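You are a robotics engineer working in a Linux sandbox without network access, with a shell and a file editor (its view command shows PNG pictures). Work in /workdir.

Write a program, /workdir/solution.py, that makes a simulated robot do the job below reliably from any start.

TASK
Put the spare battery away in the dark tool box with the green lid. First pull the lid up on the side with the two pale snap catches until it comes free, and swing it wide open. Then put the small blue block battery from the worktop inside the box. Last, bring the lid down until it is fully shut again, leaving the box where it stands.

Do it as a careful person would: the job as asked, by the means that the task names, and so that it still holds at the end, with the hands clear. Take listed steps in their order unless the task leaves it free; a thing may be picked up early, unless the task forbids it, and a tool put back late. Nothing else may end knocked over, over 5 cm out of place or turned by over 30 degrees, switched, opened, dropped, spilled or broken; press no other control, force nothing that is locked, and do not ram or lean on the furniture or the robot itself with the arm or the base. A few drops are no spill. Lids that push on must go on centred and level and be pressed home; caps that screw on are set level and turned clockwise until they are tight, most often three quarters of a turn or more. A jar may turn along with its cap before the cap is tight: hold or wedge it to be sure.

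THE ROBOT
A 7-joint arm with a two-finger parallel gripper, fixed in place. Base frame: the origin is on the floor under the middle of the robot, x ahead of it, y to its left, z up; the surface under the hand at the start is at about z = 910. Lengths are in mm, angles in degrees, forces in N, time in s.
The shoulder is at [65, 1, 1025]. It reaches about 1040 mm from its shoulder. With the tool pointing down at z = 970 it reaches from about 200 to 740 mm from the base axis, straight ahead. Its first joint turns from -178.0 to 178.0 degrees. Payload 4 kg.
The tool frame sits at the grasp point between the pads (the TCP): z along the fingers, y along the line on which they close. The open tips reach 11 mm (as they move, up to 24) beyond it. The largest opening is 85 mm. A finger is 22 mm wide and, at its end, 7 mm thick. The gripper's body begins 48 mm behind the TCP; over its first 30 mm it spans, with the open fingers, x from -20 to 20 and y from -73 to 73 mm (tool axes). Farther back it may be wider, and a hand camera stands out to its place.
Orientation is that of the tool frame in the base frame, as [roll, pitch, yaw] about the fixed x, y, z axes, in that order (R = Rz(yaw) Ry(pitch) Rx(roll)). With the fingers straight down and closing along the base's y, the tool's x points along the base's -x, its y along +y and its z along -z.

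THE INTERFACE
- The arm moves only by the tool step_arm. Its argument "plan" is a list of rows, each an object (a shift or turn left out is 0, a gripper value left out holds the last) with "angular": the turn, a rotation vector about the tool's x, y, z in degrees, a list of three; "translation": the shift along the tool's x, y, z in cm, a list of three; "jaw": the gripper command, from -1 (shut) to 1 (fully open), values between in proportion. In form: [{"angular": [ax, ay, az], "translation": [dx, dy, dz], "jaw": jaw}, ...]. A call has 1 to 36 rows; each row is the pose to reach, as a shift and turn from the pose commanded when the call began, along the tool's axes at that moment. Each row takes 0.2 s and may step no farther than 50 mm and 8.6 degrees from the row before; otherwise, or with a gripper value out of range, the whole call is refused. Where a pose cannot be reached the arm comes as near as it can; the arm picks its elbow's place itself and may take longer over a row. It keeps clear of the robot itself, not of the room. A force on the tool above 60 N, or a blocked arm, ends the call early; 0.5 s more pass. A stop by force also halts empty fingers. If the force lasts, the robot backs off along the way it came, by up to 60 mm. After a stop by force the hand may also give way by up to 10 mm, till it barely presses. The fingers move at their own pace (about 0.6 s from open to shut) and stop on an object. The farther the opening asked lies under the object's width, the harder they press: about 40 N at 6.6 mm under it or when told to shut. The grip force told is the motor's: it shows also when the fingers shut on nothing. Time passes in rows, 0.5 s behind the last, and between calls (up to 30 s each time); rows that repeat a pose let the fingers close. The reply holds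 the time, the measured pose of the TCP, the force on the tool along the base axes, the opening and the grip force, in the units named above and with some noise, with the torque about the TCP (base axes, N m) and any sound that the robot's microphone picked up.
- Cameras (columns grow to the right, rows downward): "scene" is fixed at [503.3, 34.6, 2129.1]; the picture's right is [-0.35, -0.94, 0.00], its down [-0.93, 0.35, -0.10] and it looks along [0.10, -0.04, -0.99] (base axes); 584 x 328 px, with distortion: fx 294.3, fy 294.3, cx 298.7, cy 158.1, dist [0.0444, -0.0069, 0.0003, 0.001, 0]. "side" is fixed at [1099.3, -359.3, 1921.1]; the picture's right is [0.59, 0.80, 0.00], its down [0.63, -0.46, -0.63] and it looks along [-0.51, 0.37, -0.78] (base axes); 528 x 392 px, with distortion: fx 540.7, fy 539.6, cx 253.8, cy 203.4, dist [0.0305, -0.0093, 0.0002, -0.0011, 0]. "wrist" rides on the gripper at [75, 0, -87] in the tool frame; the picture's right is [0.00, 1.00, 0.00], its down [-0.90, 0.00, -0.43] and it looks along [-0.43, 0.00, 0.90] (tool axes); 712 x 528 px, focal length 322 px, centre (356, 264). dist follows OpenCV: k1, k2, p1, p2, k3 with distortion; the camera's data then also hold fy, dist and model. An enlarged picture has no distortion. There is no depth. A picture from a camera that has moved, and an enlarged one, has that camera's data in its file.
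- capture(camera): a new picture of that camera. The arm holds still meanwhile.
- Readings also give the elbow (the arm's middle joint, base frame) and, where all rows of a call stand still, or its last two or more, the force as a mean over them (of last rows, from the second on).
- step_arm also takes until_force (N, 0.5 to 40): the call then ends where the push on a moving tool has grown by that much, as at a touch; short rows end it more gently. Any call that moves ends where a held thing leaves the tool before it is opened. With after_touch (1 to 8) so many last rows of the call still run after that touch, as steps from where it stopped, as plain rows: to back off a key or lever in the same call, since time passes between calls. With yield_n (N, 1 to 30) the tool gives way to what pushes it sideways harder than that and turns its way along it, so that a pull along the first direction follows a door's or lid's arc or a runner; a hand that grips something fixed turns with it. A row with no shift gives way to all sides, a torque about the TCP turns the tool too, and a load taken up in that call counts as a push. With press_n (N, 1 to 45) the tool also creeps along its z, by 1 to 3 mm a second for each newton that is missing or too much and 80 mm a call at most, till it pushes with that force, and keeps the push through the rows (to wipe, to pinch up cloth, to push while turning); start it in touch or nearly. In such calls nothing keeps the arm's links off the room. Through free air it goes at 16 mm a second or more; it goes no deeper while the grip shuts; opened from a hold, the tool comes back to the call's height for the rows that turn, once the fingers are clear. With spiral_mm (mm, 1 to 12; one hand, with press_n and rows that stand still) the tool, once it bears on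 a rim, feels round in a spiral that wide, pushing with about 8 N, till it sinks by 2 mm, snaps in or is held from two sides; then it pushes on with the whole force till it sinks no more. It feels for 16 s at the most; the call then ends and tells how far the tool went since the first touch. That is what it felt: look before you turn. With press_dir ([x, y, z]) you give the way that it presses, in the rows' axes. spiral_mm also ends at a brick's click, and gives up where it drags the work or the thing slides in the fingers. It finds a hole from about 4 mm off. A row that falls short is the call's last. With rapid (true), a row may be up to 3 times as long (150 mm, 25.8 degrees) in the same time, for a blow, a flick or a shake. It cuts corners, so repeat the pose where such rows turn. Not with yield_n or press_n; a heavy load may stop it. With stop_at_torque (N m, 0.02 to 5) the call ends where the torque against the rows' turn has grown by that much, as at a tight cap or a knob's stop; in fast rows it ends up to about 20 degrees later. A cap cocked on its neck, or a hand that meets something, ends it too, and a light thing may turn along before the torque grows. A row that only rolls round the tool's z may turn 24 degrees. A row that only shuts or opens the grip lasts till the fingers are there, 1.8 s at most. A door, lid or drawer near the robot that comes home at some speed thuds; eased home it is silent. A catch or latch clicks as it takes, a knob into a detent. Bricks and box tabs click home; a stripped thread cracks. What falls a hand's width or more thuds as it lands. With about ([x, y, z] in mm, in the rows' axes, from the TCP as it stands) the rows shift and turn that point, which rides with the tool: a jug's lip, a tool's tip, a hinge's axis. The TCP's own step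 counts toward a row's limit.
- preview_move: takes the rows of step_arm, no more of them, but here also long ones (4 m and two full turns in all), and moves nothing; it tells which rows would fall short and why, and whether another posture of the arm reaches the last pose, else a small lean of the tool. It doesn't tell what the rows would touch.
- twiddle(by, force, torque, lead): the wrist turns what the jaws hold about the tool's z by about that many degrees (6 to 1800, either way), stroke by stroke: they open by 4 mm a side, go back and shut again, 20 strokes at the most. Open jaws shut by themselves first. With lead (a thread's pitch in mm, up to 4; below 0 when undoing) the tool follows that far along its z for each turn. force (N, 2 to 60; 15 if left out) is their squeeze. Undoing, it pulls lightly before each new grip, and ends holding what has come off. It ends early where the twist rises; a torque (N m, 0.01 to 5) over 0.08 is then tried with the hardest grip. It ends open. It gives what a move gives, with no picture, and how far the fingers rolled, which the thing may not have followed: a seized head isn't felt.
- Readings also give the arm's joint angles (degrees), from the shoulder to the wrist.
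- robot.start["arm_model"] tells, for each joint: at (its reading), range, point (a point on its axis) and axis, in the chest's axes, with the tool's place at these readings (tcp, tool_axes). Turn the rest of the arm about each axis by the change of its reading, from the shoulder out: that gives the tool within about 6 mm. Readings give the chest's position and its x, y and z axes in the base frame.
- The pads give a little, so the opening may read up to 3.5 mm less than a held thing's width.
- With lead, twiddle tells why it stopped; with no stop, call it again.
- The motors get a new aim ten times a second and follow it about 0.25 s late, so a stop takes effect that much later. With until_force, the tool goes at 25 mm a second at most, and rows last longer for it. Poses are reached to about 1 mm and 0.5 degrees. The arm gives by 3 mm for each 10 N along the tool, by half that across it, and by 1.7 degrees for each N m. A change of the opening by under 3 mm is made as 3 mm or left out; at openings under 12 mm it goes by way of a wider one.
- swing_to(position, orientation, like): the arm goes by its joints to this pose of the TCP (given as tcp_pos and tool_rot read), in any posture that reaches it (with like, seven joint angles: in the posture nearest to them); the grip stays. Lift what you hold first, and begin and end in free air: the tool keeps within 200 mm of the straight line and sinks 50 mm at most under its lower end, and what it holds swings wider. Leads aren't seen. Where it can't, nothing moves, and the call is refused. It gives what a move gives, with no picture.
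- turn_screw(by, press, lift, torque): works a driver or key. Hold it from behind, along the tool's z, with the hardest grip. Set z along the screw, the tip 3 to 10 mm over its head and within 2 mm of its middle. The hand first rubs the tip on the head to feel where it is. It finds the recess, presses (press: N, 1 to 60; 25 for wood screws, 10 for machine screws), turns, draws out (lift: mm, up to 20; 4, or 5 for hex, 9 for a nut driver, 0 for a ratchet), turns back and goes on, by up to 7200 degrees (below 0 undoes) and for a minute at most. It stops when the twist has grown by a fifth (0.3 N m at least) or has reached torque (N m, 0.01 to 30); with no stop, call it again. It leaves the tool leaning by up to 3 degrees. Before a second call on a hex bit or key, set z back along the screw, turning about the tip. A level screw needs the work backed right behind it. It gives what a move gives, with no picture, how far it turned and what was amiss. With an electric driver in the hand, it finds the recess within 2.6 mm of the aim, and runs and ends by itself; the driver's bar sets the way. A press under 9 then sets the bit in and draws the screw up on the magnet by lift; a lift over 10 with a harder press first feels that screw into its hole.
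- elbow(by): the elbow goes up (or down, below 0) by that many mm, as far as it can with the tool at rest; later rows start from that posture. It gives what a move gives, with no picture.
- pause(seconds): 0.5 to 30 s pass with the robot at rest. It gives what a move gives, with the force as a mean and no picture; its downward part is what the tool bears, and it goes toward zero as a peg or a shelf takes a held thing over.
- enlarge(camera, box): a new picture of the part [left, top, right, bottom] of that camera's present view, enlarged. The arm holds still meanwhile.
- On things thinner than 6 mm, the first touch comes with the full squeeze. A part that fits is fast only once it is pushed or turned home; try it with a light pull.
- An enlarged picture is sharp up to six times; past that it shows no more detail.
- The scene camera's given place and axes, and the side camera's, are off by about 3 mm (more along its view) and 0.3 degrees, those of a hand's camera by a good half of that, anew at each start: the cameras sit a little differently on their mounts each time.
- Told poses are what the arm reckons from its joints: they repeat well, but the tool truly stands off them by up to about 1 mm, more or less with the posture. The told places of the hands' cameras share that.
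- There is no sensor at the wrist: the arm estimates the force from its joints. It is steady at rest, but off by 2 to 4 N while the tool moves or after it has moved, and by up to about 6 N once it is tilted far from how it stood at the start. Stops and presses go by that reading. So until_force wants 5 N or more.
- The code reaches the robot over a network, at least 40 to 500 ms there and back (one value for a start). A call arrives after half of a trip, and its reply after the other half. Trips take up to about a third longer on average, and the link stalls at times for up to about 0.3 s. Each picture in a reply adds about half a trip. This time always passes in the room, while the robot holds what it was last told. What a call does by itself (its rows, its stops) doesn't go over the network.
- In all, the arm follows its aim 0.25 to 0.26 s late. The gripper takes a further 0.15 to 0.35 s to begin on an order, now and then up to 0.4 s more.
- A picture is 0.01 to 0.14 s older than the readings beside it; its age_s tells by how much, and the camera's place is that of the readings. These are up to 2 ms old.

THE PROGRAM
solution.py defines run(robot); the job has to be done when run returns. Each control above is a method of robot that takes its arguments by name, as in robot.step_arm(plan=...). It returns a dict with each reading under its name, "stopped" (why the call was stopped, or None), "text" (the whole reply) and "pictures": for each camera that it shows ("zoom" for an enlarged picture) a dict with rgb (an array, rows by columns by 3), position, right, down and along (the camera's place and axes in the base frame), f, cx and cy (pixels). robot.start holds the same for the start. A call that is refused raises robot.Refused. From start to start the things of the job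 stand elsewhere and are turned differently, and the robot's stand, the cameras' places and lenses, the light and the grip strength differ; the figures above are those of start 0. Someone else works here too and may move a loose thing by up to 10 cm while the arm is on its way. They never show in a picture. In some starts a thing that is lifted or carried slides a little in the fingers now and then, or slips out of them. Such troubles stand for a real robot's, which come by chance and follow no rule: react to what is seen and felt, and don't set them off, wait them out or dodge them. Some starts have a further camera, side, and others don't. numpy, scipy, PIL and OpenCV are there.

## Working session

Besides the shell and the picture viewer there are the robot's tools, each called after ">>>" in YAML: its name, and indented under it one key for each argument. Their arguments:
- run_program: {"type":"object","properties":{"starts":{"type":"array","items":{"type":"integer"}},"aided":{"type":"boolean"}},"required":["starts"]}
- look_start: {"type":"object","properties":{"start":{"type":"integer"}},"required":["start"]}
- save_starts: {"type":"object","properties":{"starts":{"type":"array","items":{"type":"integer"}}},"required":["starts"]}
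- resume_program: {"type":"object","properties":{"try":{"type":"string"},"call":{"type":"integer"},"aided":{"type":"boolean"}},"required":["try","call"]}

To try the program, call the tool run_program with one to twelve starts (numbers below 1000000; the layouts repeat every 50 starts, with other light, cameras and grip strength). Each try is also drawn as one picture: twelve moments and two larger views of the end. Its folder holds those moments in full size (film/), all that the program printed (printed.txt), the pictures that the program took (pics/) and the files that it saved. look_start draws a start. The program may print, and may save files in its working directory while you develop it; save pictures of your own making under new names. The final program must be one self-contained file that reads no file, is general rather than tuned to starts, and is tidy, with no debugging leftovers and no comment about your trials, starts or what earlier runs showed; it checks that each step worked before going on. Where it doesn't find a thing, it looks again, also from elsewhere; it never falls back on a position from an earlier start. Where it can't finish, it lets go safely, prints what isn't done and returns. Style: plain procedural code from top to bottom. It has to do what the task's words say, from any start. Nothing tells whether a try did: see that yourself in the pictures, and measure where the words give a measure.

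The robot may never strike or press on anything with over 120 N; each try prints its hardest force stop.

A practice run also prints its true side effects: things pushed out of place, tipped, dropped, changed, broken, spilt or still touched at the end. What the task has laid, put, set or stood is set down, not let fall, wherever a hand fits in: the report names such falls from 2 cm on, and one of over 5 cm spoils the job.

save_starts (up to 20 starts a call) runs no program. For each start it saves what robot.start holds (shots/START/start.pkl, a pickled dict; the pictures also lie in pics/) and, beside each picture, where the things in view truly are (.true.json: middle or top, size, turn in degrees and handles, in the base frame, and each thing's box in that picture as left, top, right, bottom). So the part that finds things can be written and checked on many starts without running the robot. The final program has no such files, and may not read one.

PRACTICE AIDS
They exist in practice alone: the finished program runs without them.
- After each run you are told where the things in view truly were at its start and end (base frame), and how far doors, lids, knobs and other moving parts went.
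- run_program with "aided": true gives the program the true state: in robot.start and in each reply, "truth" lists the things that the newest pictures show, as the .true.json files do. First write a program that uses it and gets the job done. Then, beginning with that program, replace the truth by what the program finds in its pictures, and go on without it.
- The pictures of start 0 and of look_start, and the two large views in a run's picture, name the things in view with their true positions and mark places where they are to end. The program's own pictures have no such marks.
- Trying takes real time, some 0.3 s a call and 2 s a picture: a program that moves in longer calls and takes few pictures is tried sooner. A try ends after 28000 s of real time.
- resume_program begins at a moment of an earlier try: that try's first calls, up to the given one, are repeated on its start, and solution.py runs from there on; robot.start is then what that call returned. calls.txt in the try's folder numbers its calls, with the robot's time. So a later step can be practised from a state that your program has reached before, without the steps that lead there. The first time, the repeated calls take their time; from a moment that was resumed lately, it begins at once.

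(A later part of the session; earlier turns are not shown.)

```bash
cd /workdir; cat src/c_motion.py src/d_seeing.py
```

```text
# ---------------------------------------------------------------- moving

def measured(reply):
    return np.array(reply["tcp_pos"]), Rotation.from_euler("xyz", reply["tool_rot"], degrees=True).as_matrix()


def note(job, reply, aim=None):
    """Keeps the arm's readings; without an aim, the next rows start from the measured pose."""
    job["reply"], job["width"] = reply, reply["width"]
    job["pose"] = aim or measured(reply)
    job["joints"] = inverse(job["arm"], measured(reply), np.array([reply["joint angles"]]), 5)[0][0]
    if job["width"] < BATTERY.min() - 6:
        job["load"] = None


def set_opening(job, width):
    note(job, job["robot"].step_arm(plan=[{"jaw": width / 42.5 - 1}] * 3), job["pose"])
    return job["width"]


def move(job, poses, pace=20.0, **stop):
    """Takes the tool through the poses at so many mm a row; tells whether it got to the last."""
    path = [job["pose"]]
    for place, axes in poses:
        last = path[-1]
        twist = Rotation.from_matrix(last[1].T @ axes).as_rotvec(degrees=True)
        rows = int(max(np.linalg.norm(place - last[0]) / pace, np.linalg.norm(twist) / min(pace / 3.5, 8))) + 1
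        path += [(last[0] + part * (place - last[0]),
                  last[1] @ Rotation.from_rotvec(part * twist, degrees=True).as_matrix())
                 for part in np.arange(1, rows + 1) / rows]
    for first in range(1, len(path), 36):
        (origin, frame), piece = path[first - 1], path[first:first + 36]
        plan = [{"translation": ((place - origin) @ frame / 10).tolist(),
                 "angular": Rotation.from_matrix(frame.T @ axes).as_rotvec(degrees=True).tolist()}
                for place, axes in piece]
        reply = job["robot"].step_arm(plan=plan, **stop)
        if reply["stopped"] or "out of reach" in reply["text"]:
            note(job, reply)
            return False
        note(job, reply, piece[-1])
    return True


def moving_shape(job):
    shape = np.vstack([hand_points(job["width"]), finger_points(job["width"])])
    return shape if job["load"] is None else np.vstack([shape, job["load"]])


def posture_gap(job, joints, shape):
    tcp, tool, _, _ = forward(job["arm"], joints)
    angle = 0 if job["box"] is None else job["box"][3]
    gap = np.minimum(hand_gap(job, angle, (tcp, tool), shape), links_gap(job, angle, joints) + 15)
    return gap if job["load"] is None else np.minimum(gap, worktop_margin(job, tcp)), tcp


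def joint_line(start, end):
    return np.linspace(start, end, int(np.abs(end - start) @ JOINT_LEVERS / 18) + 2)


def find_route(job, goal):
    """Joint angles to pass through, with more room asked for the farther they are from both ends."""
    arm, shape = job["arm"], moving_shape(job)
    ends = np.array([job["joints"], goal])
    end_gaps, end_places = posture_gap(job, ends, shape)

    def free_part(start, end):
        line = joint_line(start, end)
        gaps, places = posture_gap(job, line, shape)
        needed = (end_gaps - 2 + 0.1 * np.linalg.norm(places[:, None] - end_places, axis=2)).min(1).clip(max=30)
        count = np.argmin(np.append(gaps[1:] >= needed[1:], False))
        return line[count], count == len(line) - 1

    def grow(tree, aim):
        branch = min(tree, key=lambda branch: np.abs(branch[-1] - aim) @ JOINT_LEVERS)
        reached, whole = free_part(branch[-1], aim)
        tree.append(branch + [reached])
        return whole

    trees = [[ends[0]]], [[ends[1]]]
    for attempt in range(600):
        one, other = trees if attempt % 2 else trees[::-1]
        if attempt:
            middle = ends[0] + np.clip(job["dice"].uniform(-0.5, 1.5), 0, 1) * (ends[1] - ends[0])
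            grow(one, np.clip(middle + job["dice"].normal(0, 12 + attempt / 8, 7), *(arm["range"] + (4, -4)).T))
        if grow(other, one[-1][-1]):
            route = trees[0][-1] + trees[1][-1][::-1][1:]
            short = [0]
            while short[-1] < len(route) - 1:
                short.append(next(i for i in range(len(route) - 1, short[-1], -1)
                                  if i == short[-1] + 1 or free_part(route[short[-1]], route[i])[1]))
            return [route[i] for i in short]
    return None


def swing(job, joints):
    """Goes straight to the joint angles, or by rows along the same way where the swing is refused."""
    tcp, tool, _, _ = forward(job["arm"], joint_line(job["joints"], joints))
    with warnings.catch_warnings():
        warnings.simplefilter("ignore")
        angles = Rotation.from_matrix(tool[-1]).as_euler("xyz", degrees=True)
    try:
        reply = job["robot"].swing_to(position=tcp[-1].tolist(), orientation=angles.tolist(), like=joints.tolist())
        arrived = not reply["stopped"]
        note(job, reply, (tcp[-1], tool[-1]) if arrived else None)
    except job["robot"].Refused:
        arrived = move(job, zip(tcp[1:], tool[1:]), 40)
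    elbows = forward(job["arm"], np.array([job["joints"], joints]))[2][:, 3]
    return arrived and np.linalg.norm(elbows[0] - elbows[1]) < 50


def travel(job, goal):
    """Goes to the joint angles round everything known, in swings short enough to keep to the route."""
    laden = job["load"] is not None
    for _ in range(6):
        route = find_route(job, goal)
        if route is None or (laden and job["load"] is None):
            return False
        stops = [joints for start, end in zip(route, route[1:])
                 for joints in np.linspace(start, end, int(np.abs(end - start) @ JOINT_LEVERS / 450) + 2)[1:]]
        if all(swing(job, joints) for joints in stops):
            return True
    return False


def plan_look(job, points, distance, side):
    """Postures, the best first, from which the hand's camera sees the points from about that far and side."""
    arm, dice, count = job["arm"], job["dice"], 6000
    middle = np.mean(points, axis=0)
    toward = unit(unit(side) + dice.normal(size=(count, 3)) * dice.uniform(0.05, 0.7, (count, 1)))
    nearness = dice.uniform(0.75, 1.3, count)
    eyes = middle + toward * distance * nearness[:, None]
    closing = unit(np.cross(toward, dice.normal(size=(count, 3))))
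    tool = np.stack([np.cross(toward, closing), closing, -toward], axis=2) @ turn(Y, 7)
    tcp = eyes - tool @ CAMERA
    right, down, along = np.moveaxis((points - eyes[:, None]) @ tool @ CAMERA_AXES.T, 2, 0)
    framed = ((np.abs(right) < along) & (down > -0.78 * along) & (down < 0.08 * along)).mean(1)
    stretch = np.linalg.norm(tcp - WRIST_LENGTH * tool[:, :, 2] - arm["points"][1], axis=1)
    score = (4 * framed - 2 * np.linalg.norm(toward - unit(side), axis=1) - np.abs(nearness - 1)
             - 10 * ((stretch > 700) | (stretch < 330) | (toward[:, 2] < 0.3)))
    if len(points) == 1:
        sight = np.linspace(eyes, middle, 25, axis=1)
        score -= (25 - box_gap(job["box"], job["box"][3], sight).min(1)).clip(0) / 8
    chosen = np.argsort(dice.uniform(0, 0.7, count) - score)[:150]
    tcp, tool, score = tcp[chosen], tool[chosen], score[chosen]
    joints, reached = inverse(arm, (tcp, tool), np.tile([job["joints"], SURVEY], (75, 1)), 40)
    limits = np.minimum(joints - arm["range"][:, 0], arm["range"][:, 1] - joints).min(1)
    good = reached & (limits > 5) & (posture_gap(job, joints, moving_shape(job))[0] > 32)
    score -= (np.abs(joints - job["joints"]) + np.abs(joints - SURVEY) / 2) @ JOINT_LEVERS / 3000
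    return joints[good][np.argsort(-score[good])]


def look(job, points, distance, side):
    """Takes the hand's camera to where it sees the points, and gives its picture."""
    for lean in (0, 0.5, 1.5):
        postures = plan_look(job, np.reshape(points, (-1, 3)), distance, unit(side) + lean * (Z - X))
        if len(postures) and travel(job, postures[0]):
            break
    return snapshot(job)


def snapshot(job, camera="wrist"):
    job["robot"].pause(seconds=0.5)
    return job["robot"].capture(camera=camera)["pictures"][camera]


# ---------------------------------------------------------------- seeing

def project(picture, points):
    """Pixel places of points in a picture; what lies behind the camera lands far outside it."""
    local = (points - np.array(picture["position"])) @ np.array([picture[k] for k in ("right", "down", "along")]).T
    x, y = np.moveaxis(local[..., :2] / local[..., 2:].clip(1), -1, 0)
    k1, k2 = picture.get("dist", (0, 0))[:2]
    square = (x * x + y * y).clip(max=2)
    bend = 1 + k1 * square + k2 * square ** 2
    return np.stack([picture["cx"] + picture["f"] * x * bend,
                     picture["cy"] + picture.get("fy", picture["f"]) * y * bend], axis=-1) - 0.5


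def at_height(picture, pixels, height):
    """Where the rays through these pixels meet a level plane."""
    x = (pixels[..., 0] + 0.5 - picture["cx"]) / picture["f"]
    y = (pixels[..., 1] + 0.5 - picture["cy"]) / picture.get("fy", picture["f"])
    bend = 1 + picture.get("dist", (0,))[0] * (x * x + y * y) * 0.9
    rays = np.stack([x / bend, y / bend, np.ones_like(x)], -1) @ [picture[k] for k in ("right", "down", "along")]
    return picture["position"] + rays * (height - picture["position"][2]) / rays[..., 2:].clip(max=-0.01)


def colours(picture):
    """The picture, smoothed, and scaled so that the pale worktop is 1 in each colour."""
    rgb = cv2.GaussianBlur(np.asarray(picture["rgb"], np.float32), (0, 0), 0.7)
    some = rgb[::4, ::4].reshape(-1, 3)
    pale = some[(some[:, 1] < 1.12 * some[:, 0]) & (some[:, 0] < 1.35 * some[:, 1]) & (some.max(1) < 252)]
    if len(pale) < 100:
        return rgb / 180
    return rgb / np.median(pale[pale.sum(1) >= np.quantile(pale.sum(1), 0.75)], axis=0).clip(60)


def unhidden(picture, pixels):
    """Which pixels lie in the part of the hand's picture that the fingers never cover."""
    height, width = np.shape(picture["rgb"])[:2]
    return ((pixels > 2) & (pixels < (width - 3, 0.55 * height))).all(-1)


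def patches(mask, least):
    """The outlines of the mask's connected parts of at least that many pixels."""
    found = cv2.findContours(mask.astype(np.uint8), cv2.RETR_EXTERNAL, cv2.CHAIN_APPROX_NONE)[0]
    return [outline[:, 0] for outline in found if cv2.contourArea(outline) >= least]


def hull_sides(corners):
    """The outward normals of the corners' convex hull, and how far out each side lies."""
    hull = np.array(corners, float)[cv2.convexHull(np.array(corners, np.float32), returnPoints=False)[:, 0]]
    normals = unit((np.roll(hull, -1, axis=0) - hull)[:, ::-1] * (1, -1))
    return normals, (hull * normals).sum(1)


def beyond_hull(pixels, corners):
    """How far each pixel lies outside the convex hull of the corners; inside counts below zero."""
    normals, offsets = hull_sides(corners)
    return (pixels @ normals.T - offsets).max(1)


def sample(image, pixels):
    places = np.reshape(pixels, (len(pixels), -1, 2)).astype(np.float32)
    values = cv2.remap(np.ascontiguousarray(image), places, None, cv2.INTER_LINEAR, borderMode=cv2.BORDER_REPLICATE)
    return values.reshape(np.shape(pixels)[:-1] + np.shape(image)[2:])


def sharp_edge(picture, outline):
    """The convex stretches of a patch's outline, each pixel moved to where the colour changes fastest."""
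    outline = outline.astype(float)
    normals, offsets = hull_sides(outline)
    depth = outline @ normals.T - offsets
    framed = (outline > 3).all(1) & (outline < np.array(np.shape(picture["rgb"])[1::-1]) - 4).all(1)
    keep = framed & (depth.max(1) > -3)
    if not keep.any():
        return np.zeros((0, 2))
    steps = np.arange(-3.5, 4.6, 0.5)
    lines = outline[keep, None] + steps[:, None] * normals[depth.argmax(1)][keep, None]
    change = np.linalg.norm(np.gradient(sample(colours(picture), lines), axis=1), axis=2)
    weights = (change - 0.6 * change.max(1, keepdims=True)).clip(0) + 1e-9
    return (lines * weights[..., None]).sum(1) / weights.sum(1, keepdims=True)


def green_mask(picture):
    red, green, blue = cv2.split(colours(picture))
    excess = green - np.maximum(red, blue)
    return cv2.morphologyEx((excess > 0.022 + 0.07 * green).astype(np.uint8), cv2.MORPH_OPEN, np.ones((3, 3))) * excess


def lid_outline(picture):
    """Pixels on the rim of the largest green patch."""
    green = green_mask(picture)
    outlines = patches(green > 0, 500)
    if not outlines:
        return np.zeros((0, 2))
    outline = max(outlines, key=lambda o: (green * cv2.fillPoly(np.zeros_like(green), [o], 1)).sum())
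    return sharp_edge(picture, outline)[::3]


def lid_shape():
    """Points on the lid in its own frame: a block with rounded corners and shoulders."""
    cos, sin = np.cos(np.linspace(0, np.pi / 2, 5)), np.sin(np.linspace(0, np.pi / 2, 5))
    levels = [(0, 0)] + list(zip(11 - 9 * cos, 38 + 16 * sin))
    quarter = np.array([[186.3 - inset + 13.5 * c, 90.3 - inset + 13.5 * s, RIM + z]
                        for inset, z in levels for c, s in zip(cos, sin)])
    return np.vstack([quarter * (x, y, 1) for x in (1, -1) for y in (1, -1)])


def on_lid(box, points, angle=None):
    origin, axes = lid_frame(box, box[3] if angle is None else angle)
    return origin + points @ axes.T


def lid_views(pictures):
    views = [(picture, lid_outline(picture)) for picture in pictures]
    return [view for view in views if len(view[1]) >= 20]


def fit_box(views, guess, known=None):
    """The box that best explains the lid's outlines, and how well it does so, from 0 to 1.

    A guess with the lid shut keeps it shut. The box leaves a known place only for a clearly better fit.
    """
    shape = lid_shape()

    def misses(box):
        return np.concatenate([beyond_hull(outline, project(picture, on_lid(box, shape))) for picture, outline in views])

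    def residuals(free):
        box = np.append(free, guess[len(free):])
        return misses(box) if known is None else np.append(misses(box), [(box - known)[:3] * (0.5, 0.5, 2)] * 15)

    free = np.array(guess[:4 if guess[3] else 3], float)
    for scale in (8, 1):
        free = least_squares(residuals, free, loss="cauchy", f_scale=scale, x_scale=[3, 3, 1, 1][:len(free)],
                             ftol=1e-4, max_nfev=30).x
    box = np.append(free, guess[len(free):])
    explained = np.exp(-(misses(box) / 2.5) ** 2)
    rim = sum(cv2.arcLength(cv2.convexHull(project(picture, on_lid(box, shape)).astype(np.float32)), True)
              for picture, _ in views)
    return box, explained.sum() / max(len(explained), rim / 5)


def see_shut_box(pictures):
    """The shut box, found with no idea of where it is; its catches may be on either long side."""
    views, fits = lid_views(pictures), []
    for picture, outline in views:
        middle, _, yaw = cv2.minAreaRect(at_height(picture, outline, LID_TOP - 15)[:, :2].astype(np.float32))
        fits += [fit_box(views, [*middle, yaw + quarter, 0]) for quarter in (0, 90)]
    box, support = max(fits, key=lambda fit: fit[1], default=(None, 0))
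    return box if support > 0.45 else None


def see_box(picture, known):
    """The box near where it was, with its lid at any angle."""
    views = lid_views([picture])
    if not views:
        return None
    fits = [fit_box(views, [*known[:3], angle], known if angle else None) for angle in (0, 35, BALANCE, WIDE)]
    box, support = max((fit for fit in fits if fit[0][3] == 0 or AJAR < fit[0][3] < WIDE + 8),
                       key=lambda fit: fit[1] - min(np.linalg.norm((fit[0] - known)[:3]), 40) / 200)
    return np.append(box[:3], min(box[3], WIDE)) if support > 0.55 else None


def box_has_moved(picture, box):
    """Whether green shows well outside where the lid should be; what the arm hides does not count."""
    pixel = np.linalg.norm(on_lid(box, RIM * Z) - picture["position"]) / picture["f"]
    outline = lid_outline(picture)
    return len(outline) > 0 and np.sum(pixel * beyond_hull(outline, project(picture, on_lid(box, lid_shape()))) > 20) > 6


def catch_votes(picture, box):
    """Votes for the catches being on the box's +y side: two for seeing them, one for a bare other side."""
    origin, axes = box_frame(box)
    eye = (picture["position"] - origin) @ axes
    facing, grey, contrasts = np.sign(eye[1]), colours(picture).mean(2), []
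    for end in (1, -1):
        wall = np.array([[[end * x, facing * (FACE + 4), RIM + z] for x in along for z in (-10, -6, -2, 2, 6)]
                         for along in ((110, 120, 130), (55, 65, 75))])
        pixels = project(picture, on_lid(box, wall))
        if facing * unit(eye - wall[0, 7])[1] > 0.17 and unhidden(picture, pixels).all():
            catch, beside = np.median(sample(grey, pixels), axis=1)
            contrasts.append(catch / beside)
    if contrasts and max(contrasts) > 1.9:
        return 2 * facing
    return -facing if len(contrasts) == 2 and max(contrasts) < 1.4 else 0


def roll_likeness(picture, places):
    """How much the picture looks like the white roll on its black pole and foot at each place."""
    grey = colours(picture).mean(2)
    around = np.array([heading(angle) for angle in range(0, 360, 20)])

    def greys(points):
        return sample(grey, project(picture, places[:, None] + points))

    top = np.quantile(greys(np.vstack([r * around + ROLL_TOP * Z for r in (36, 53)])), 0.3, axis=1)
    beside = np.median(greys(67 * around + ROLL_TOP * Z), axis=1)
    pole = greys(np.linspace(ROLL_TOP, POLE_TOP - 10, 8)[:, None] * Z).mean(1)
    foot = np.sort(greys(73 * around + (WORKTOP + 12) * Z), axis=1)[:, :7].mean(1)
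    return np.minimum(top - pole, top - foot) + (top - beside).clip(-0.15, 0.15)


def see_roll(pictures):
    middle = np.array([700.0, 0.0, 0.0])
    for reach, step in (((300, 700), 8), ((10, 10), 2)):
        grid = np.mgrid[-reach[0]:reach[0] + 1:step, -reach[1]:reach[1] + 1:step, 0:1].reshape(3, -1).T
        likeness = np.mean([roll_likeness(picture, middle + grid).clip(0) for picture in pictures], axis=0)
        middle = middle + grid[np.argmax(likeness)]
    return middle[:2] if likeness.max() > 0.3 else None


def spot_battery(job, picture):
    """Place and outline of the largest teal patch that lies on the worktop and is no larger than the battery."""
    red, green, blue = cv2.split(colours(picture))
    bluish = ((blue - red > 0.05 + 0.13 * blue) & (blue > green)).astype(np.uint8)
    teal = (blue - red > 0.05 + 0.33 * blue) & (green - red > 0.02 + 0.15 * blue)
    spots = []
    for outline in patches(cv2.morphologyEx(bluish, cv2.MORPH_CLOSE, np.ones((5, 5))), 15):
        if teal[cv2.fillPoly(np.zeros_like(bluish), [outline], 1) > 0].mean() < 0.15:
            continue
        places = at_height(picture, outline, WORKTOP + 10)
        area = cv2.contourArea(cv2.convexHull(places[:, :2].astype(np.float32)))
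        if 200 < area < 4000 and worktop_margin(job, places.mean(0)) > -15:
            spots.append((area, places.mean(0), outline))
    return max(spots, key=lambda spot: spot[0])[1:] if spots else (None, None)


def battery_corners(battery):
    corners = np.array(list(itertools.product((-0.5, 0.5), (-0.5, 0.5), (0, 1)))) * battery["size"]
    return battery["foot"] + corners @ turn(Z, battery["yaw"]).T


def see_battery(job, picture):
    """The battery as it lies on any of its faces, or None where the picture does not show all of it."""
    place, outline = spot_battery(job, picture)
    if place is None or len(outline) < 40:
        return None
    edge = outline[beyond_hull(outline, outline) > -1.5]
    pixel = np.linalg.norm(place - picture["position"]) / picture["f"]

    def battery(free, size, floor):
        return {"foot": np.append(free[:2], floor), "yaw": free[2], "size": size}

    def misses(free, size, floor):
        corners = project(picture, battery_corners(battery(free, size, floor)))
        return pixel * np.append(beyond_hull(edge, corners) + 0.5, [(beyond_hull(corners, edge) - 1.5).clip(0)] * 8)

    best = 1.0, None
    for order, floor in itertools.product(([0, 1, 2], [0, 2, 1], [1, 2, 0]), (WORKTOP, WORKTOP + 24)):
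        size = BATTERY[order]
        middle, _, yaw = cv2.minAreaRect(at_height(picture, edge, floor + size[2] / 2)[:, :2].astype(np.float32))
        for quarter in (0, 90):
            fit = least_squares(misses, [*middle, yaw + quarter], args=(size, floor), loss="soft_l1", max_nfev=20)
            miss = np.abs(fit.fun).mean() + 0.15 * (floor > WORKTOP) + 0.1 * (order[2] != 2)
            best = min(best, (miss, battery(fit.x, size, floor)), key=lambda pair: pair[0])
    return best[1]


def dark(picture, points):
    """Which of the points fall on something dark, as trivets and the hob are."""
    return sample(colours(picture).mean(2), project(picture, points)) < 0.35
```

```bash
cd /workdir; cat src/e_grips.py src/f_battery.py
```

```text
# ---------------------------------------------------------------- ways to hold the lid

def lip_grip(side, slant, dip, flip, shift):
    """A pinch across the lip, the tool slanted along the box; a dipped tool takes the lip's near end."""
    dipped = turn(Y, side * dip)
    axes = dipped @ tool_axes(heading(side * slant - 90), flip * Z)
    over = -1 if dip < 0 else 1
    width = (LIP_THICK + 6 * np.sin(np.radians(abs(dip)))) / np.cos(np.radians(dip))
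    edge = np.array([side * shift, FACE, LIP_Z - over * LIP_THICK / 2])
    corner = tip_reach(width) * axes[:, 2] - 11 * np.sign(axes[1, 0]) * axes[:, 0]
    return {"name": (side * slant, dip, flip, shift),
            "pose": (edge + dipped @ (6 * side, 0, over * width / 2) - corner, axes), "out": 17 * Y,
            "width": width, "open": width + 15 / np.cos(np.radians(dip)),
            "cost": (10 + abs(dip) / 10 + abs(slant - 72) / 4 if dip
                     else abs(slant - 40) / 10 + abs(shift + 6) / 10)}


def handle_grip(side, lean, flip):
    """The carrying handle between the pads, for where no hand fits in beside the lip."""
    axes = turn(Y, -side * lean) @ tool_axes(-Z, flip * Y)
    tips = np.array([0, 0, LID_TOP + 6 + 11 * np.sin(np.radians(lean))])
    return {"name": ("handle", side * lean, flip), "pose": (tips - tip_reach(HANDLE_WIDTH) * axes[:, 2], axes),
            "out": 35 * Z, "width": HANDLE_WIDTH, "open": 50, "cost": 40 + abs(lean - 30) / 10}


def lid_grips():
    both = (1, -1)
    grips = [lip_grip(side, slant, 0, flip, shift) for side, slant, flip, shift in
             itertools.product(both, (15, 25, 33, 40, 45, 50, 55, 60, 64), both, (-6, -26, 14))]
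    grips += [lip_grip(side, slant, dip, flip, -LIP_HALF) for side, slant, dip, flip in
              itertools.product(both, (68, 72, 76, 80), (-45, -30, -15, 20, 28, 35, 42, 50), both)]
    grips += [handle_grip(side, lean, flip) for side, lean, flip in itertools.product(both, (0, 20, 40, 55), both)]
    return sorted(grips, key=lambda grip: grip["cost"])


def grip_pose(box, grip, angle, out=0.0):
    """The tool's pose in this grip, or that share of its way out of it."""
    place, axes = grip["pose"]
    return placed(lid_frame(box, angle), (place + out * grip["out"], axes))


def widest_angle(job):
    """How far the lid opens before it meets its stop or the kitchen roll."""
    rings = np.array([[*job["roll"], 0] + radius * heading(around) + z * Z for around in range(0, 360, 10)
                      for radius, z in ((ROLL_RADIUS, ROLL_TOP), (ROLL_RADIUS, ROLL_TOP - 25), (12, POLE_TOP))])
    return next((angle for angle in np.arange(BALANCE, WIDE) if box_gap(job["box"], angle, rings).min() < 0), WIDE)


def plan_swing(job, start, end):
    """The best grip that takes the lid from one angle to another, with the posture to begin in."""
    box, best = job["box"], None
    arc = list(np.linspace(start, end, int(abs(end - start) / 8) + 2))
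    angles = [start] + arc + [end]
    for grip in lid_grips():
        if best and best[0] > 20 - grip["cost"]:
            break
        poses = [grip_pose(box, grip, angle, i in (0, len(angles) - 1)) for i, angle in enumerate(angles)]
        shape = hand_points(grip["open"])
        gap = min(hand_gap(job, angle, pose, shape)[0] for pose, angle in zip(poses, angles))
        if gap < 1:
            continue
        joints, spare = posture_for(job, poses, angles)
        score = min(spare, 12) + min(gap, 8) - grip["cost"]
        if joints is not None and (not best or score > best[0]):
            best = score, grip, joints
    return best


# ---------------------------------------------------------------- ways to hold the battery

def battery_pose(foot, height, width, bearing, pitch, back=0.0):
    """The tool's pose round a battery that stands on this point, the fingers pitched toward the bearing."""
    axes = turn(Z, bearing) @ turn(Y, -pitch) @ tool_axes(-Z, -Y)
    past_middle = (height / 2 - 3 - 11 * abs(np.sin(np.radians(pitch)))) / np.cos(np.radians(pitch))
    return foot + height / 2 * Z + (past_middle - tip_reach(width) - back) * axes[:, 2], axes


def plan_entry(job, foot, grasp, bearing, back):
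    """How much room the hand has on a straight way in, with the poses on that way."""
    poses = [battery_pose(foot, grasp["height"], grasp["width"], bearing, grasp["pitch"], part)
             for part in np.linspace(back, 0, 7)]
    places, axes = np.array([pose[0] for pose in poses]), np.array([pose[1] for pose in poses])
    fingers = places[:, None] + finger_points(grasp["open"]) @ poses[0][1].T
    angle = job["box"][3]
    return min(hand_gap(job, angle, (places, axes), hand_points(grasp["open"])).min(),
               box_gap(job["box"], angle, fingers).min()), poses


def box_spots(job):
    """Places on the box's floor, each with its cost."""
    origin, axes = box_frame(job["box"])
    return [(origin + axes @ (along, across, BOX_FLOOR), abs(along) / 40)
            for along in range(-120, 121, 40) for across in (0, 15)]


def plan_setting_down(job, grasp, spots):
    """The best of the spots for this grasp to lay the battery on: the poses in, and the first posture."""
    ways, best = [], None
    for (foot, cost), bearing in itertools.product(spots, job["box"][2] + np.arange(0, 360, 45)):
        gap, poses = plan_entry(job, foot, grasp, bearing, (RIM + 35 - foot[2]) / np.cos(np.radians(grasp["pitch"])))
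        stretch = max(np.linalg.norm(place - WRIST_LENGTH * tool[:, 2] - job["arm"]["points"][1])
                      for place, tool in poses)
        turning = Rotation.from_matrix(job["pose"][1].T @ poses[0][1]).magnitude()
        if gap > 6 and stretch < 720:
            ways.append((min(gap, 20) - cost - max(stretch - 620, 0) / 10 - 2 * turning
                         + min(worktop_margin(job, poses[0][0]), 30) / 4, foot, poses))
    for score, foot, poses in sorted(ways, key=lambda way: -way[0])[:14]:
        if best and best[0] > score + 12:
            break
        joints, spare = posture_for(job, poses, [job["box"][3]] * len(poses))
        if joints is not None:
            score += min(spare, 12) - np.abs(joints - job["joints"]) @ JOINT_LEVERS / 250
            best = best if best and best[0] > score else (score, foot, poses, joints)
    return best


def crowding(picture, battery, pose, opening):
    """The share of the open fingers' footprint that falls on other things than the bare worktop."""
    fingers = pose[0] + finger_points(opening + 6) @ pose[1].T
    low = fingers[fingers[:, 2] < CLUTTER]
    points = np.vstack([low, low * (1, 1, 0) + WORKTOP * Z])
    apart = beyond_hull(project(picture, points), project(picture, battery_corners(battery))) > 6
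    return np.mean(dark(picture, points) & apart) if len(low) else 0.0


def plan_picking(job, battery, picture, spots):
    """The best grasp of the battery that can also lay it on one of the spots, with its first posture."""
    ways, best = [], None
    for quarter, pitch in itertools.product(range(4), (0, 15, 30, 45, -15, -30)):
        width = battery["size"][1 - quarter % 2]
        grasp = {"height": battery["size"][2], "width": width, "open": width + 18, "pitch": pitch,
                 "bearing": battery["yaw"] + 90 * quarter}
        gap, poses = plan_entry(job, battery["foot"], grasp, grasp["bearing"], 80)
        if gap > 4:
            ways.append((min(gap, 15) - 60 * crowding(picture, battery, poses[-1], grasp["open"]) - width / 3
                         - abs(pitch - 10) / 8 + min(worktop_margin(job, poses[0][0]), 30) / 4, grasp, poses))
    for score, grasp, poses in sorted(ways, key=lambda way: -way[0]):
        if best and best[0] > score + 42:
            break
        joints, spare = posture_for(job, poses, [job["box"][3]] * len(poses))
        if joints is None:
            continue
        onward = plan_setting_down(dict(job, joints=joints, pose=poses[0]), grasp, spots)
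        if onward and (not best or score + min(spare, 12) + onward[0] > best[0]):
            best = score + min(spare, 12) + onward[0], grasp, joints
    return best
```

```bash
cd /workdir; cat src/g_job.py; cat dev/trace.py dev/mkt.sh
```

```text
# ---------------------------------------------------------------- finding things

def survey(job):
    """Finds the kitchen roll and the box from high up, from several places if need be."""
    for swivel in (0, -20, 25, -35, 0):
        travel(job, SURVEY + swivel * np.eye(7)[0])
        pictures = [snapshot(job), snapshot(job, "scene")]
        roll, box = see_roll(pictures), see_shut_box(pictures)
        if roll is not None and box is not None:
            job["roll"], job["box"] = roll, box
            return True
    return False


def look_at_box(job, lean):
    """Measures the box and its lid from above, leaning so far toward its +y side; gives the picture."""
    box = job["box"]
    corners = on_lid(box, np.array(list(itertools.product((-200, 200), (-FACE, FACE), (RIM, LID_TOP)))))
    picture = look(job, corners, 450, Z + lean * box_frame(box)[1][:, 1])
    seen = see_box(picture, box)
    if seen is None:
        return None
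    job["box"] = seen
    return picture


def find_catches(job):
    """Turns the box frame so that its y points to the side with the two pale catches."""
    nearer = np.sign(box_frame(job["box"])[1][:, 1] @ (0.6 * Y - X))
    votes = 0
    for side in (1, -1, 1, 1, -1, 1):
        picture = look_at_box(job, side * nearer)
        votes += 0 if picture is None else catch_votes(picture, job["box"])
        if abs(votes) >= 2:
            break
    job["box"][2] += 180 * (votes < 0)
    return votes != 0


def check_box(job):
    """Finds out where box and lid now stand: roughly from overhead before the arm moves, then closely."""
    for lean in (0.6, 0, 1, -0.5):
        overhead = snapshot(job, "scene")
        if box_has_moved(overhead, job["box"]):
            rough = see_box(overhead, job["box"])
            job["box"] = job["box"] if rough is None else rough
        if look_at_box(job, lean) is not None:
            return True
    return False


def in_box(job, place):
    origin, axes = box_frame(job["box"])
    return np.all(np.abs((place - origin) @ axes)[:2] < (195, FACE - 5))


def find_battery(job):
    """Looks for the battery where it was last, then all round the box. Gives its place, pose and picture."""
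    origin, axes = box_frame(job["box"])
    front = job["roll"][0] - 250
    around = [[front, 150], [front, -150], [front + 200, 150], *(origin[:2] + side * 200 * axes[:2, 1] for side in (1, -1)),
              origin[:2], [front, 450], [front + 250, 450], [front + 100, job["roll"][1] + 80]]
    aims = [(place, 240) for place in (spot_battery(job, snapshot(job, "scene"))[0], job["battery"]) if place is not None]
    for aim, distance in aims + [(np.append(place, WORKTOP), 480) for place in around]:
        for _ in range(3):
            picture = look(job, aim, distance, Z)
            aim, distance = spot_battery(job, picture)[0], 240
            if aim is None:
                break
            job["battery"] = aim
            battery = see_battery(job, picture) if np.linalg.norm(aim - picture["position"]) < 400 else None
            if battery or in_box(job, aim):
                return aim, battery, picture
    return None, None, None


def free_spots(job, battery):
    """Bare places on the worktop that the open lid does not overhang, each with its cost."""
    origin, _ = box_frame(job["box"])
    picture = look(job, battery["foot"] + 80 * unit((battery["foot"] - origin) * (1, 1, 0) - 150 * X), 480, Z)
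    feet = battery["foot"] * (1, 1, 0) + WORKTOP * Z + np.mgrid[-300:301:30, -300:301:30, 0:1].reshape(3, -1).T
    ground = feet[:, None] + np.mgrid[-56:57:4, -56:57:4, 0:1].reshape(3, -1).T
    column = feet[:, None] + np.arange(40, 340, 30)[:, None] * Z
    room = np.minimum(box_gap(job["box"], WIDE, column), room_gap(job, column + 100 * Z)).min(1)
    bare = unhidden(picture, project(picture, ground)).all(1) & ~dark(picture, ground).any(1)
    costs = np.linalg.norm(feet - battery["foot"], axis=1) / 40 + (130 - room).clip(0) / 4
    usable = np.flatnonzero(bare & (room > 60) & (worktop_margin(job, feet) > 50))
    return [(feet[i], costs[i]) for i in usable[np.argsort(costs[usable])][:10]]


# ---------------------------------------------------------------- the lid

def follow_lid(job, grip, start, end):
    """Takes the gripping hand round the hinge, slowly at both ends."""
    way = np.sign(end - start) * min(5, abs(end - start) / 3)
    for first, last, pace in ((start, start + way, 4), (start + way, end - way, 15), (end - way, end, 3)):
        angles = np.linspace(first, last, int(abs(last - first) / 3) + 2)[1:]
        if not move(job, [grip_pose(job["box"], grip, angle) for angle in angles], pace):
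            return False
    return True


def hand_angle(job, grip):
    """The lid's angle that goes with the way the hand now stands in this grip."""
    swung = box_frame(job["box"])[1].T @ job["pose"][1] @ grip["pose"][1].T
    return np.degrees(np.arctan2(swung[2, 1], swung[1, 1]))


def swing_lid(job, grip, joints, end):
    """Grips the lid, takes it to the angle and lets it go; tells whether it was held all the way."""
    box, start = job["box"], job["box"][3]
    set_opening(job, grip["open"])
    if not travel(job, joints) or box_has_moved(snapshot(job, "scene"), box):
        return False
    # The lip is shallow: aim a little past it, so that the fingers come right up to the lid's wall.
    box[:2] -= 3 * (lid_frame(box, start)[1] @ unit(grip["out"]))[:2]
    aim = grip_pose(box, grip, start)
    move(job, [aim], 3, until_force=14)
    held = np.linalg.norm(job["pose"][0] - aim[0]) < 5 and -4 < set_opening(job, 0) - grip["width"] < 7
    done = held and follow_lid(job, grip, start, end)
    if held and not done and job["width"] > grip["width"] - 4:
        follow_lid(job, grip, hand_angle(job, grip), start)
    angle = hand_angle(job, grip)
    set_opening(job, grip["open"])
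    move(job, [grip_pose(box, grip, angle, 1)], 4)
    box[3] = max(angle, 0)
    return done


def plan_lid(job, end):
    """One grip for the whole way if there is a good one, else one as far as the angle at which the lid stands."""
    start = job["box"][3]
    whole = plan_swing(job, start, end)
    if not (whole and whole[0] >= 5) and min(start, end) + 10 < BALANCE < max(start, end) - 10:
        first, second = plan_swing(job, start, BALANCE), plan_swing(job, BALANCE, end)
        if first and second and (not whole or min(first[0], second[0]) > whole[0] + 3):
            return first[1], first[2], BALANCE
    return whole and (whole[1], whole[2], end)


def open_lid(job):
    for _ in range(7):
        widest = widest_angle(job)
        if job["box"][3] > widest - 7:
            return True
        plan = plan_lid(job, widest - 2)
        if plan:
            swing_lid(job, *plan)
        if not check_box(job):
            break
    return False


def shut_lid(job):
    for _ in range(7):
        plan = plan_lid(job, -0.7)
        pressed = plan and swing_lid(job, *plan) and plan[2] < 0
        if not check_box(job):
            break
        if pressed and job["box"][3] == 0:
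            return True
    return False


# ---------------------------------------------------------------- the battery

def pick_up(job, battery, grasp, joints):
    """Takes the battery and lifts it, after a last look to see that it still lies there."""
    set_opening(job, grasp["open"])
    if not travel(job, joints):
        return False
    picture = snapshot(job)
    place, seen = spot_battery(job, picture)[0], see_battery(job, picture)
    if place is None or np.linalg.norm((place - battery["foot"])[:2]) > 14:
        return False
    if seen and np.array_equal(seen["size"], battery["size"]) and seen["foot"][2] == battery["foot"][2]:
        if abs((seen["yaw"] - battery["yaw"] + 90) % 180 - 90) > 12:
            return False
        battery = seen
    above, near, aim = (battery_pose(battery["foot"], grasp["height"], grasp["width"], grasp["bearing"],
                                     grasp["pitch"], back) for back in (80, 35, 0))
    if move(job, [above, near], 15):
        move(job, [aim], 3, until_force=10)
    if np.linalg.norm(job["pose"][0] - aim[0]) < 5 and -4.5 < set_opening(job, 0) - grasp["width"] < 5:
        job["load"] = (battery_corners(battery) - aim[0]) @ aim[1]
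    else:
        set_opening(job, grasp["open"])
    move(job, [near], 6)
    move(job, [above], 12)
    return job["load"] is not None


def lower_and_release(job, grasp, pose):
    """Lowers the battery till it is felt to rest at about this pose, lets it go and draws back."""
    above, (place, axes) = job["pose"], pose
    move(job, [(place - 22 * axes[:, 2], axes)], 12)
    for _ in range(3):
        if job["load"] is None:
            break
        move(job, [(place + 6 * axes[:, 2], axes)], 2, until_force=8)
        if (place - job["pose"][0]) @ axes[:, 2] < 10:
            break
    job["load"] = None
    set_opening(job, grasp["open"])
    move(job, [(place - 22 * axes[:, 2], axes)], 6)
    move(job, [above], 15)


def carry_battery(job, battery, picture, spots):
    """Takes the battery to the best of the spots; where it cannot get there, it puts it back."""
    plan = plan_picking(job, battery, picture, spots)
    if not plan or not pick_up(job, battery, *plan[1:]):
        return
    grasp = plan[1]
    for places in (spots, spots, [(battery["foot"], 0)]):
        onward = plan_setting_down(job, grasp, places)
        if onward and travel(job, onward[3]):
            job["battery"] = onward[1]
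            lower_and_release(job, grasp, onward[2][-1])
        if job["load"] is None:
            return


def stow_battery(job):
    """Opens the lid and lays the battery in the box. Gives what is not done, if anything."""
    for _ in range(12):
        place, battery, picture = find_battery(job)
        if place is None:
            return "the battery was not found"
        if in_box(job, place):
            return None
        widest = widest_angle(job)
        opened = dict(job, box=np.append(job["box"][:3], widest))
        if not any(plan_picking(opened, battery, picture, box_spots(job)) for _ in range(2)):
            # The open lid would overhang the battery, so it first goes to a free place.
            if job["box"][3] > 0 and not shut_lid(job):
                return "the lid could not be taken out of the way of the battery"
            carry_battery(job, battery, picture, free_spots(job, battery))
        elif job["box"][3] <= widest - 7:
            if not open_lid(job):
                return "the lid could not be opened"
        else:
            carry_battery(job, battery, picture, box_spots(job))
        if job["load"] is not None:
            return "the battery could not be brought to the box"
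    return "the battery is not in the box"


def let_go(job):
    """Puts down what the hand still holds, straight below, and draws the hand back."""
    if job["load"] is not None:
        above = job["pose"]
        move(job, [(above[0] * (1, 1, 0) + WORKTOP * Z, above[1])], 4, until_force=8)
        job["load"] = None
        set_opening(job, job["width"] + 18)
        move(job, [above], 10)
    travel(job, SURVEY)


def do_job(job):
    place, axes = job["pose"]
    move(job, [(place + 60 * Z, turn(Y, -8) @ axes), (place + 170 * Z, turn(Y, -35) @ axes)], 30)
    if not survey(job):
        return "the tool box was not found"
    if not find_catches(job):
        return "the side with the catches was not found"
    return stow_battery(job) or (None if shut_lid(job) else "the battery is in the box, but the lid is not shut")


def run(robot):
    job = {"robot": robot, "arm": read_arm(robot.start), "dice": np.random.default_rng(0),
           "roll": None, "box": None, "battery": None, "load": None}
    note(job, robot.start)
    try:
        undone = do_job(job)
    except robot.Refused as refusal:
        undone = f"the robot refused a move ({refusal})"
    let_go(job)
    print(f"Not done: {undone}." if undone else "Done: the battery is in the tool box and the lid is shut.")


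# ---- development tracing
import pickle,time as _t
np.set_printoptions(precision=1,suppress=True,linewidth=200)
_J={}; _LOG=[]; _OUT=open('trace.txt','w')
def _p(*a): print(*a,file=_OUT,flush=True)
def _short(v):
        if 'rgb' in v: return '<pic>'
        if 'robot' in v: return ''
        if 'name' in v: return str(v['name'])
        return '{'+' '.join(f'{k}={_short(x)}' for k,x in v.items())+'}'
    if isinstance(v,np.ndarray): return str(v) if v.size<=7 else '<arr>'
    if isinstance(v,(list,tuple)): return '('+' '.join(_short(x) for x in v)+')' if len(v)<=4 else f'<{len(v)}>'
    if isinstance(v,(float,np.floating)): return f'{v:.1f}'
    return str(v)
def _truth(job):
    if 'truth' not in job['robot'].start: return ''
    th={t['name']:t for t in job['robot'].capture(camera='scene')['truth']}
    return 'TRUE lid %s box %s %s bat %s'%(th.get('tool box lid',{}).get('now'),th.get('tool box',{}).get('centre'),th.get('tool box',{}).get('yaw'),[th.get('new battery',{}).get(k) for k in('centre','yaw','tilt')])
_depth=[0]
def _wrap(name,tr=False,args=True):
    f=globals()[name]
    def g(*a,**k):
        t=_t.process_time(); _depth[0]+=1
        try: r=f(*a,**k)
        finally: _depth[0]-=1
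        job=a[0] if isinstance(a[0],dict) and 'robot' in a[0] else None
        _p(' '*_depth[0]+name,_short(a) if args else '','->',_short(r),f'[{_t.process_time()-t:.1f}s]',('box %s'%job['box']+' '+_truth(job)) if tr else '')
        return r
    globals()[name]=g
for _n in 'see_box see_shut_box see_roll catch_votes box_has_moved see_battery plan_picking plan_lid plan_swing free_spots hand_angle'.split(): _wrap(_n)
for _n in 'swing_lid check_box find_battery pick_up lower_and_release open_lid shut_lid find_catches'.split(): _wrap(_n,True,False)
_travel=travel
def travel(job,goal):
    n=_J.get('n',0); r=_travel(job,goal); _p(' '*_depth[0]+'travel',r,_J['n']-n,'calls',job['pose'][0],goal.round()); return r
_note=note
def note(job,reply,aim=None):
    _note(job,reply,aim); _J['n']=_J.get('n',0)+1; tx=reply.get('text','')
    extra=' | '.join(l for l in tx.split('\n') if l.split(':')[0] not in ('time_s','tcp_pos','tool_rot','wrist_force','ft_torque','width','gripper_force','joint angles','elbow','chest position','chest axes') and l.strip())
    if _J['n']>1 and (reply.get('stopped') or extra or reply['width']<40): _p(' '*_depth[0]+'   . t',reply['time_s'],reply['tcp_pos'],'w',reply['width'],'F',reply['wrist_force'],reply.get('stopped') or '',extra[:200])
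_snapshot=snapshot
def snapshot(job,camera='wrist'):
    pic=_snapshot(job,camera); _LOG.append(dict(pic=dict(pic),camera=camera,box=None if job['box'] is None else job['box'].copy(),roll=job['roll'],pose=job['pose'])); _p(' '*_depth[0]+'picture',len(_LOG)-1,camera); return pic
_run=run
def run(robot):
    try: _run(robot)
    finally: pickle.dump(_LOG,open('out.pkl','wb'))
#!/bin/bash
cd /workdir
cat src/*.py dev/trace.py > solution.py
```

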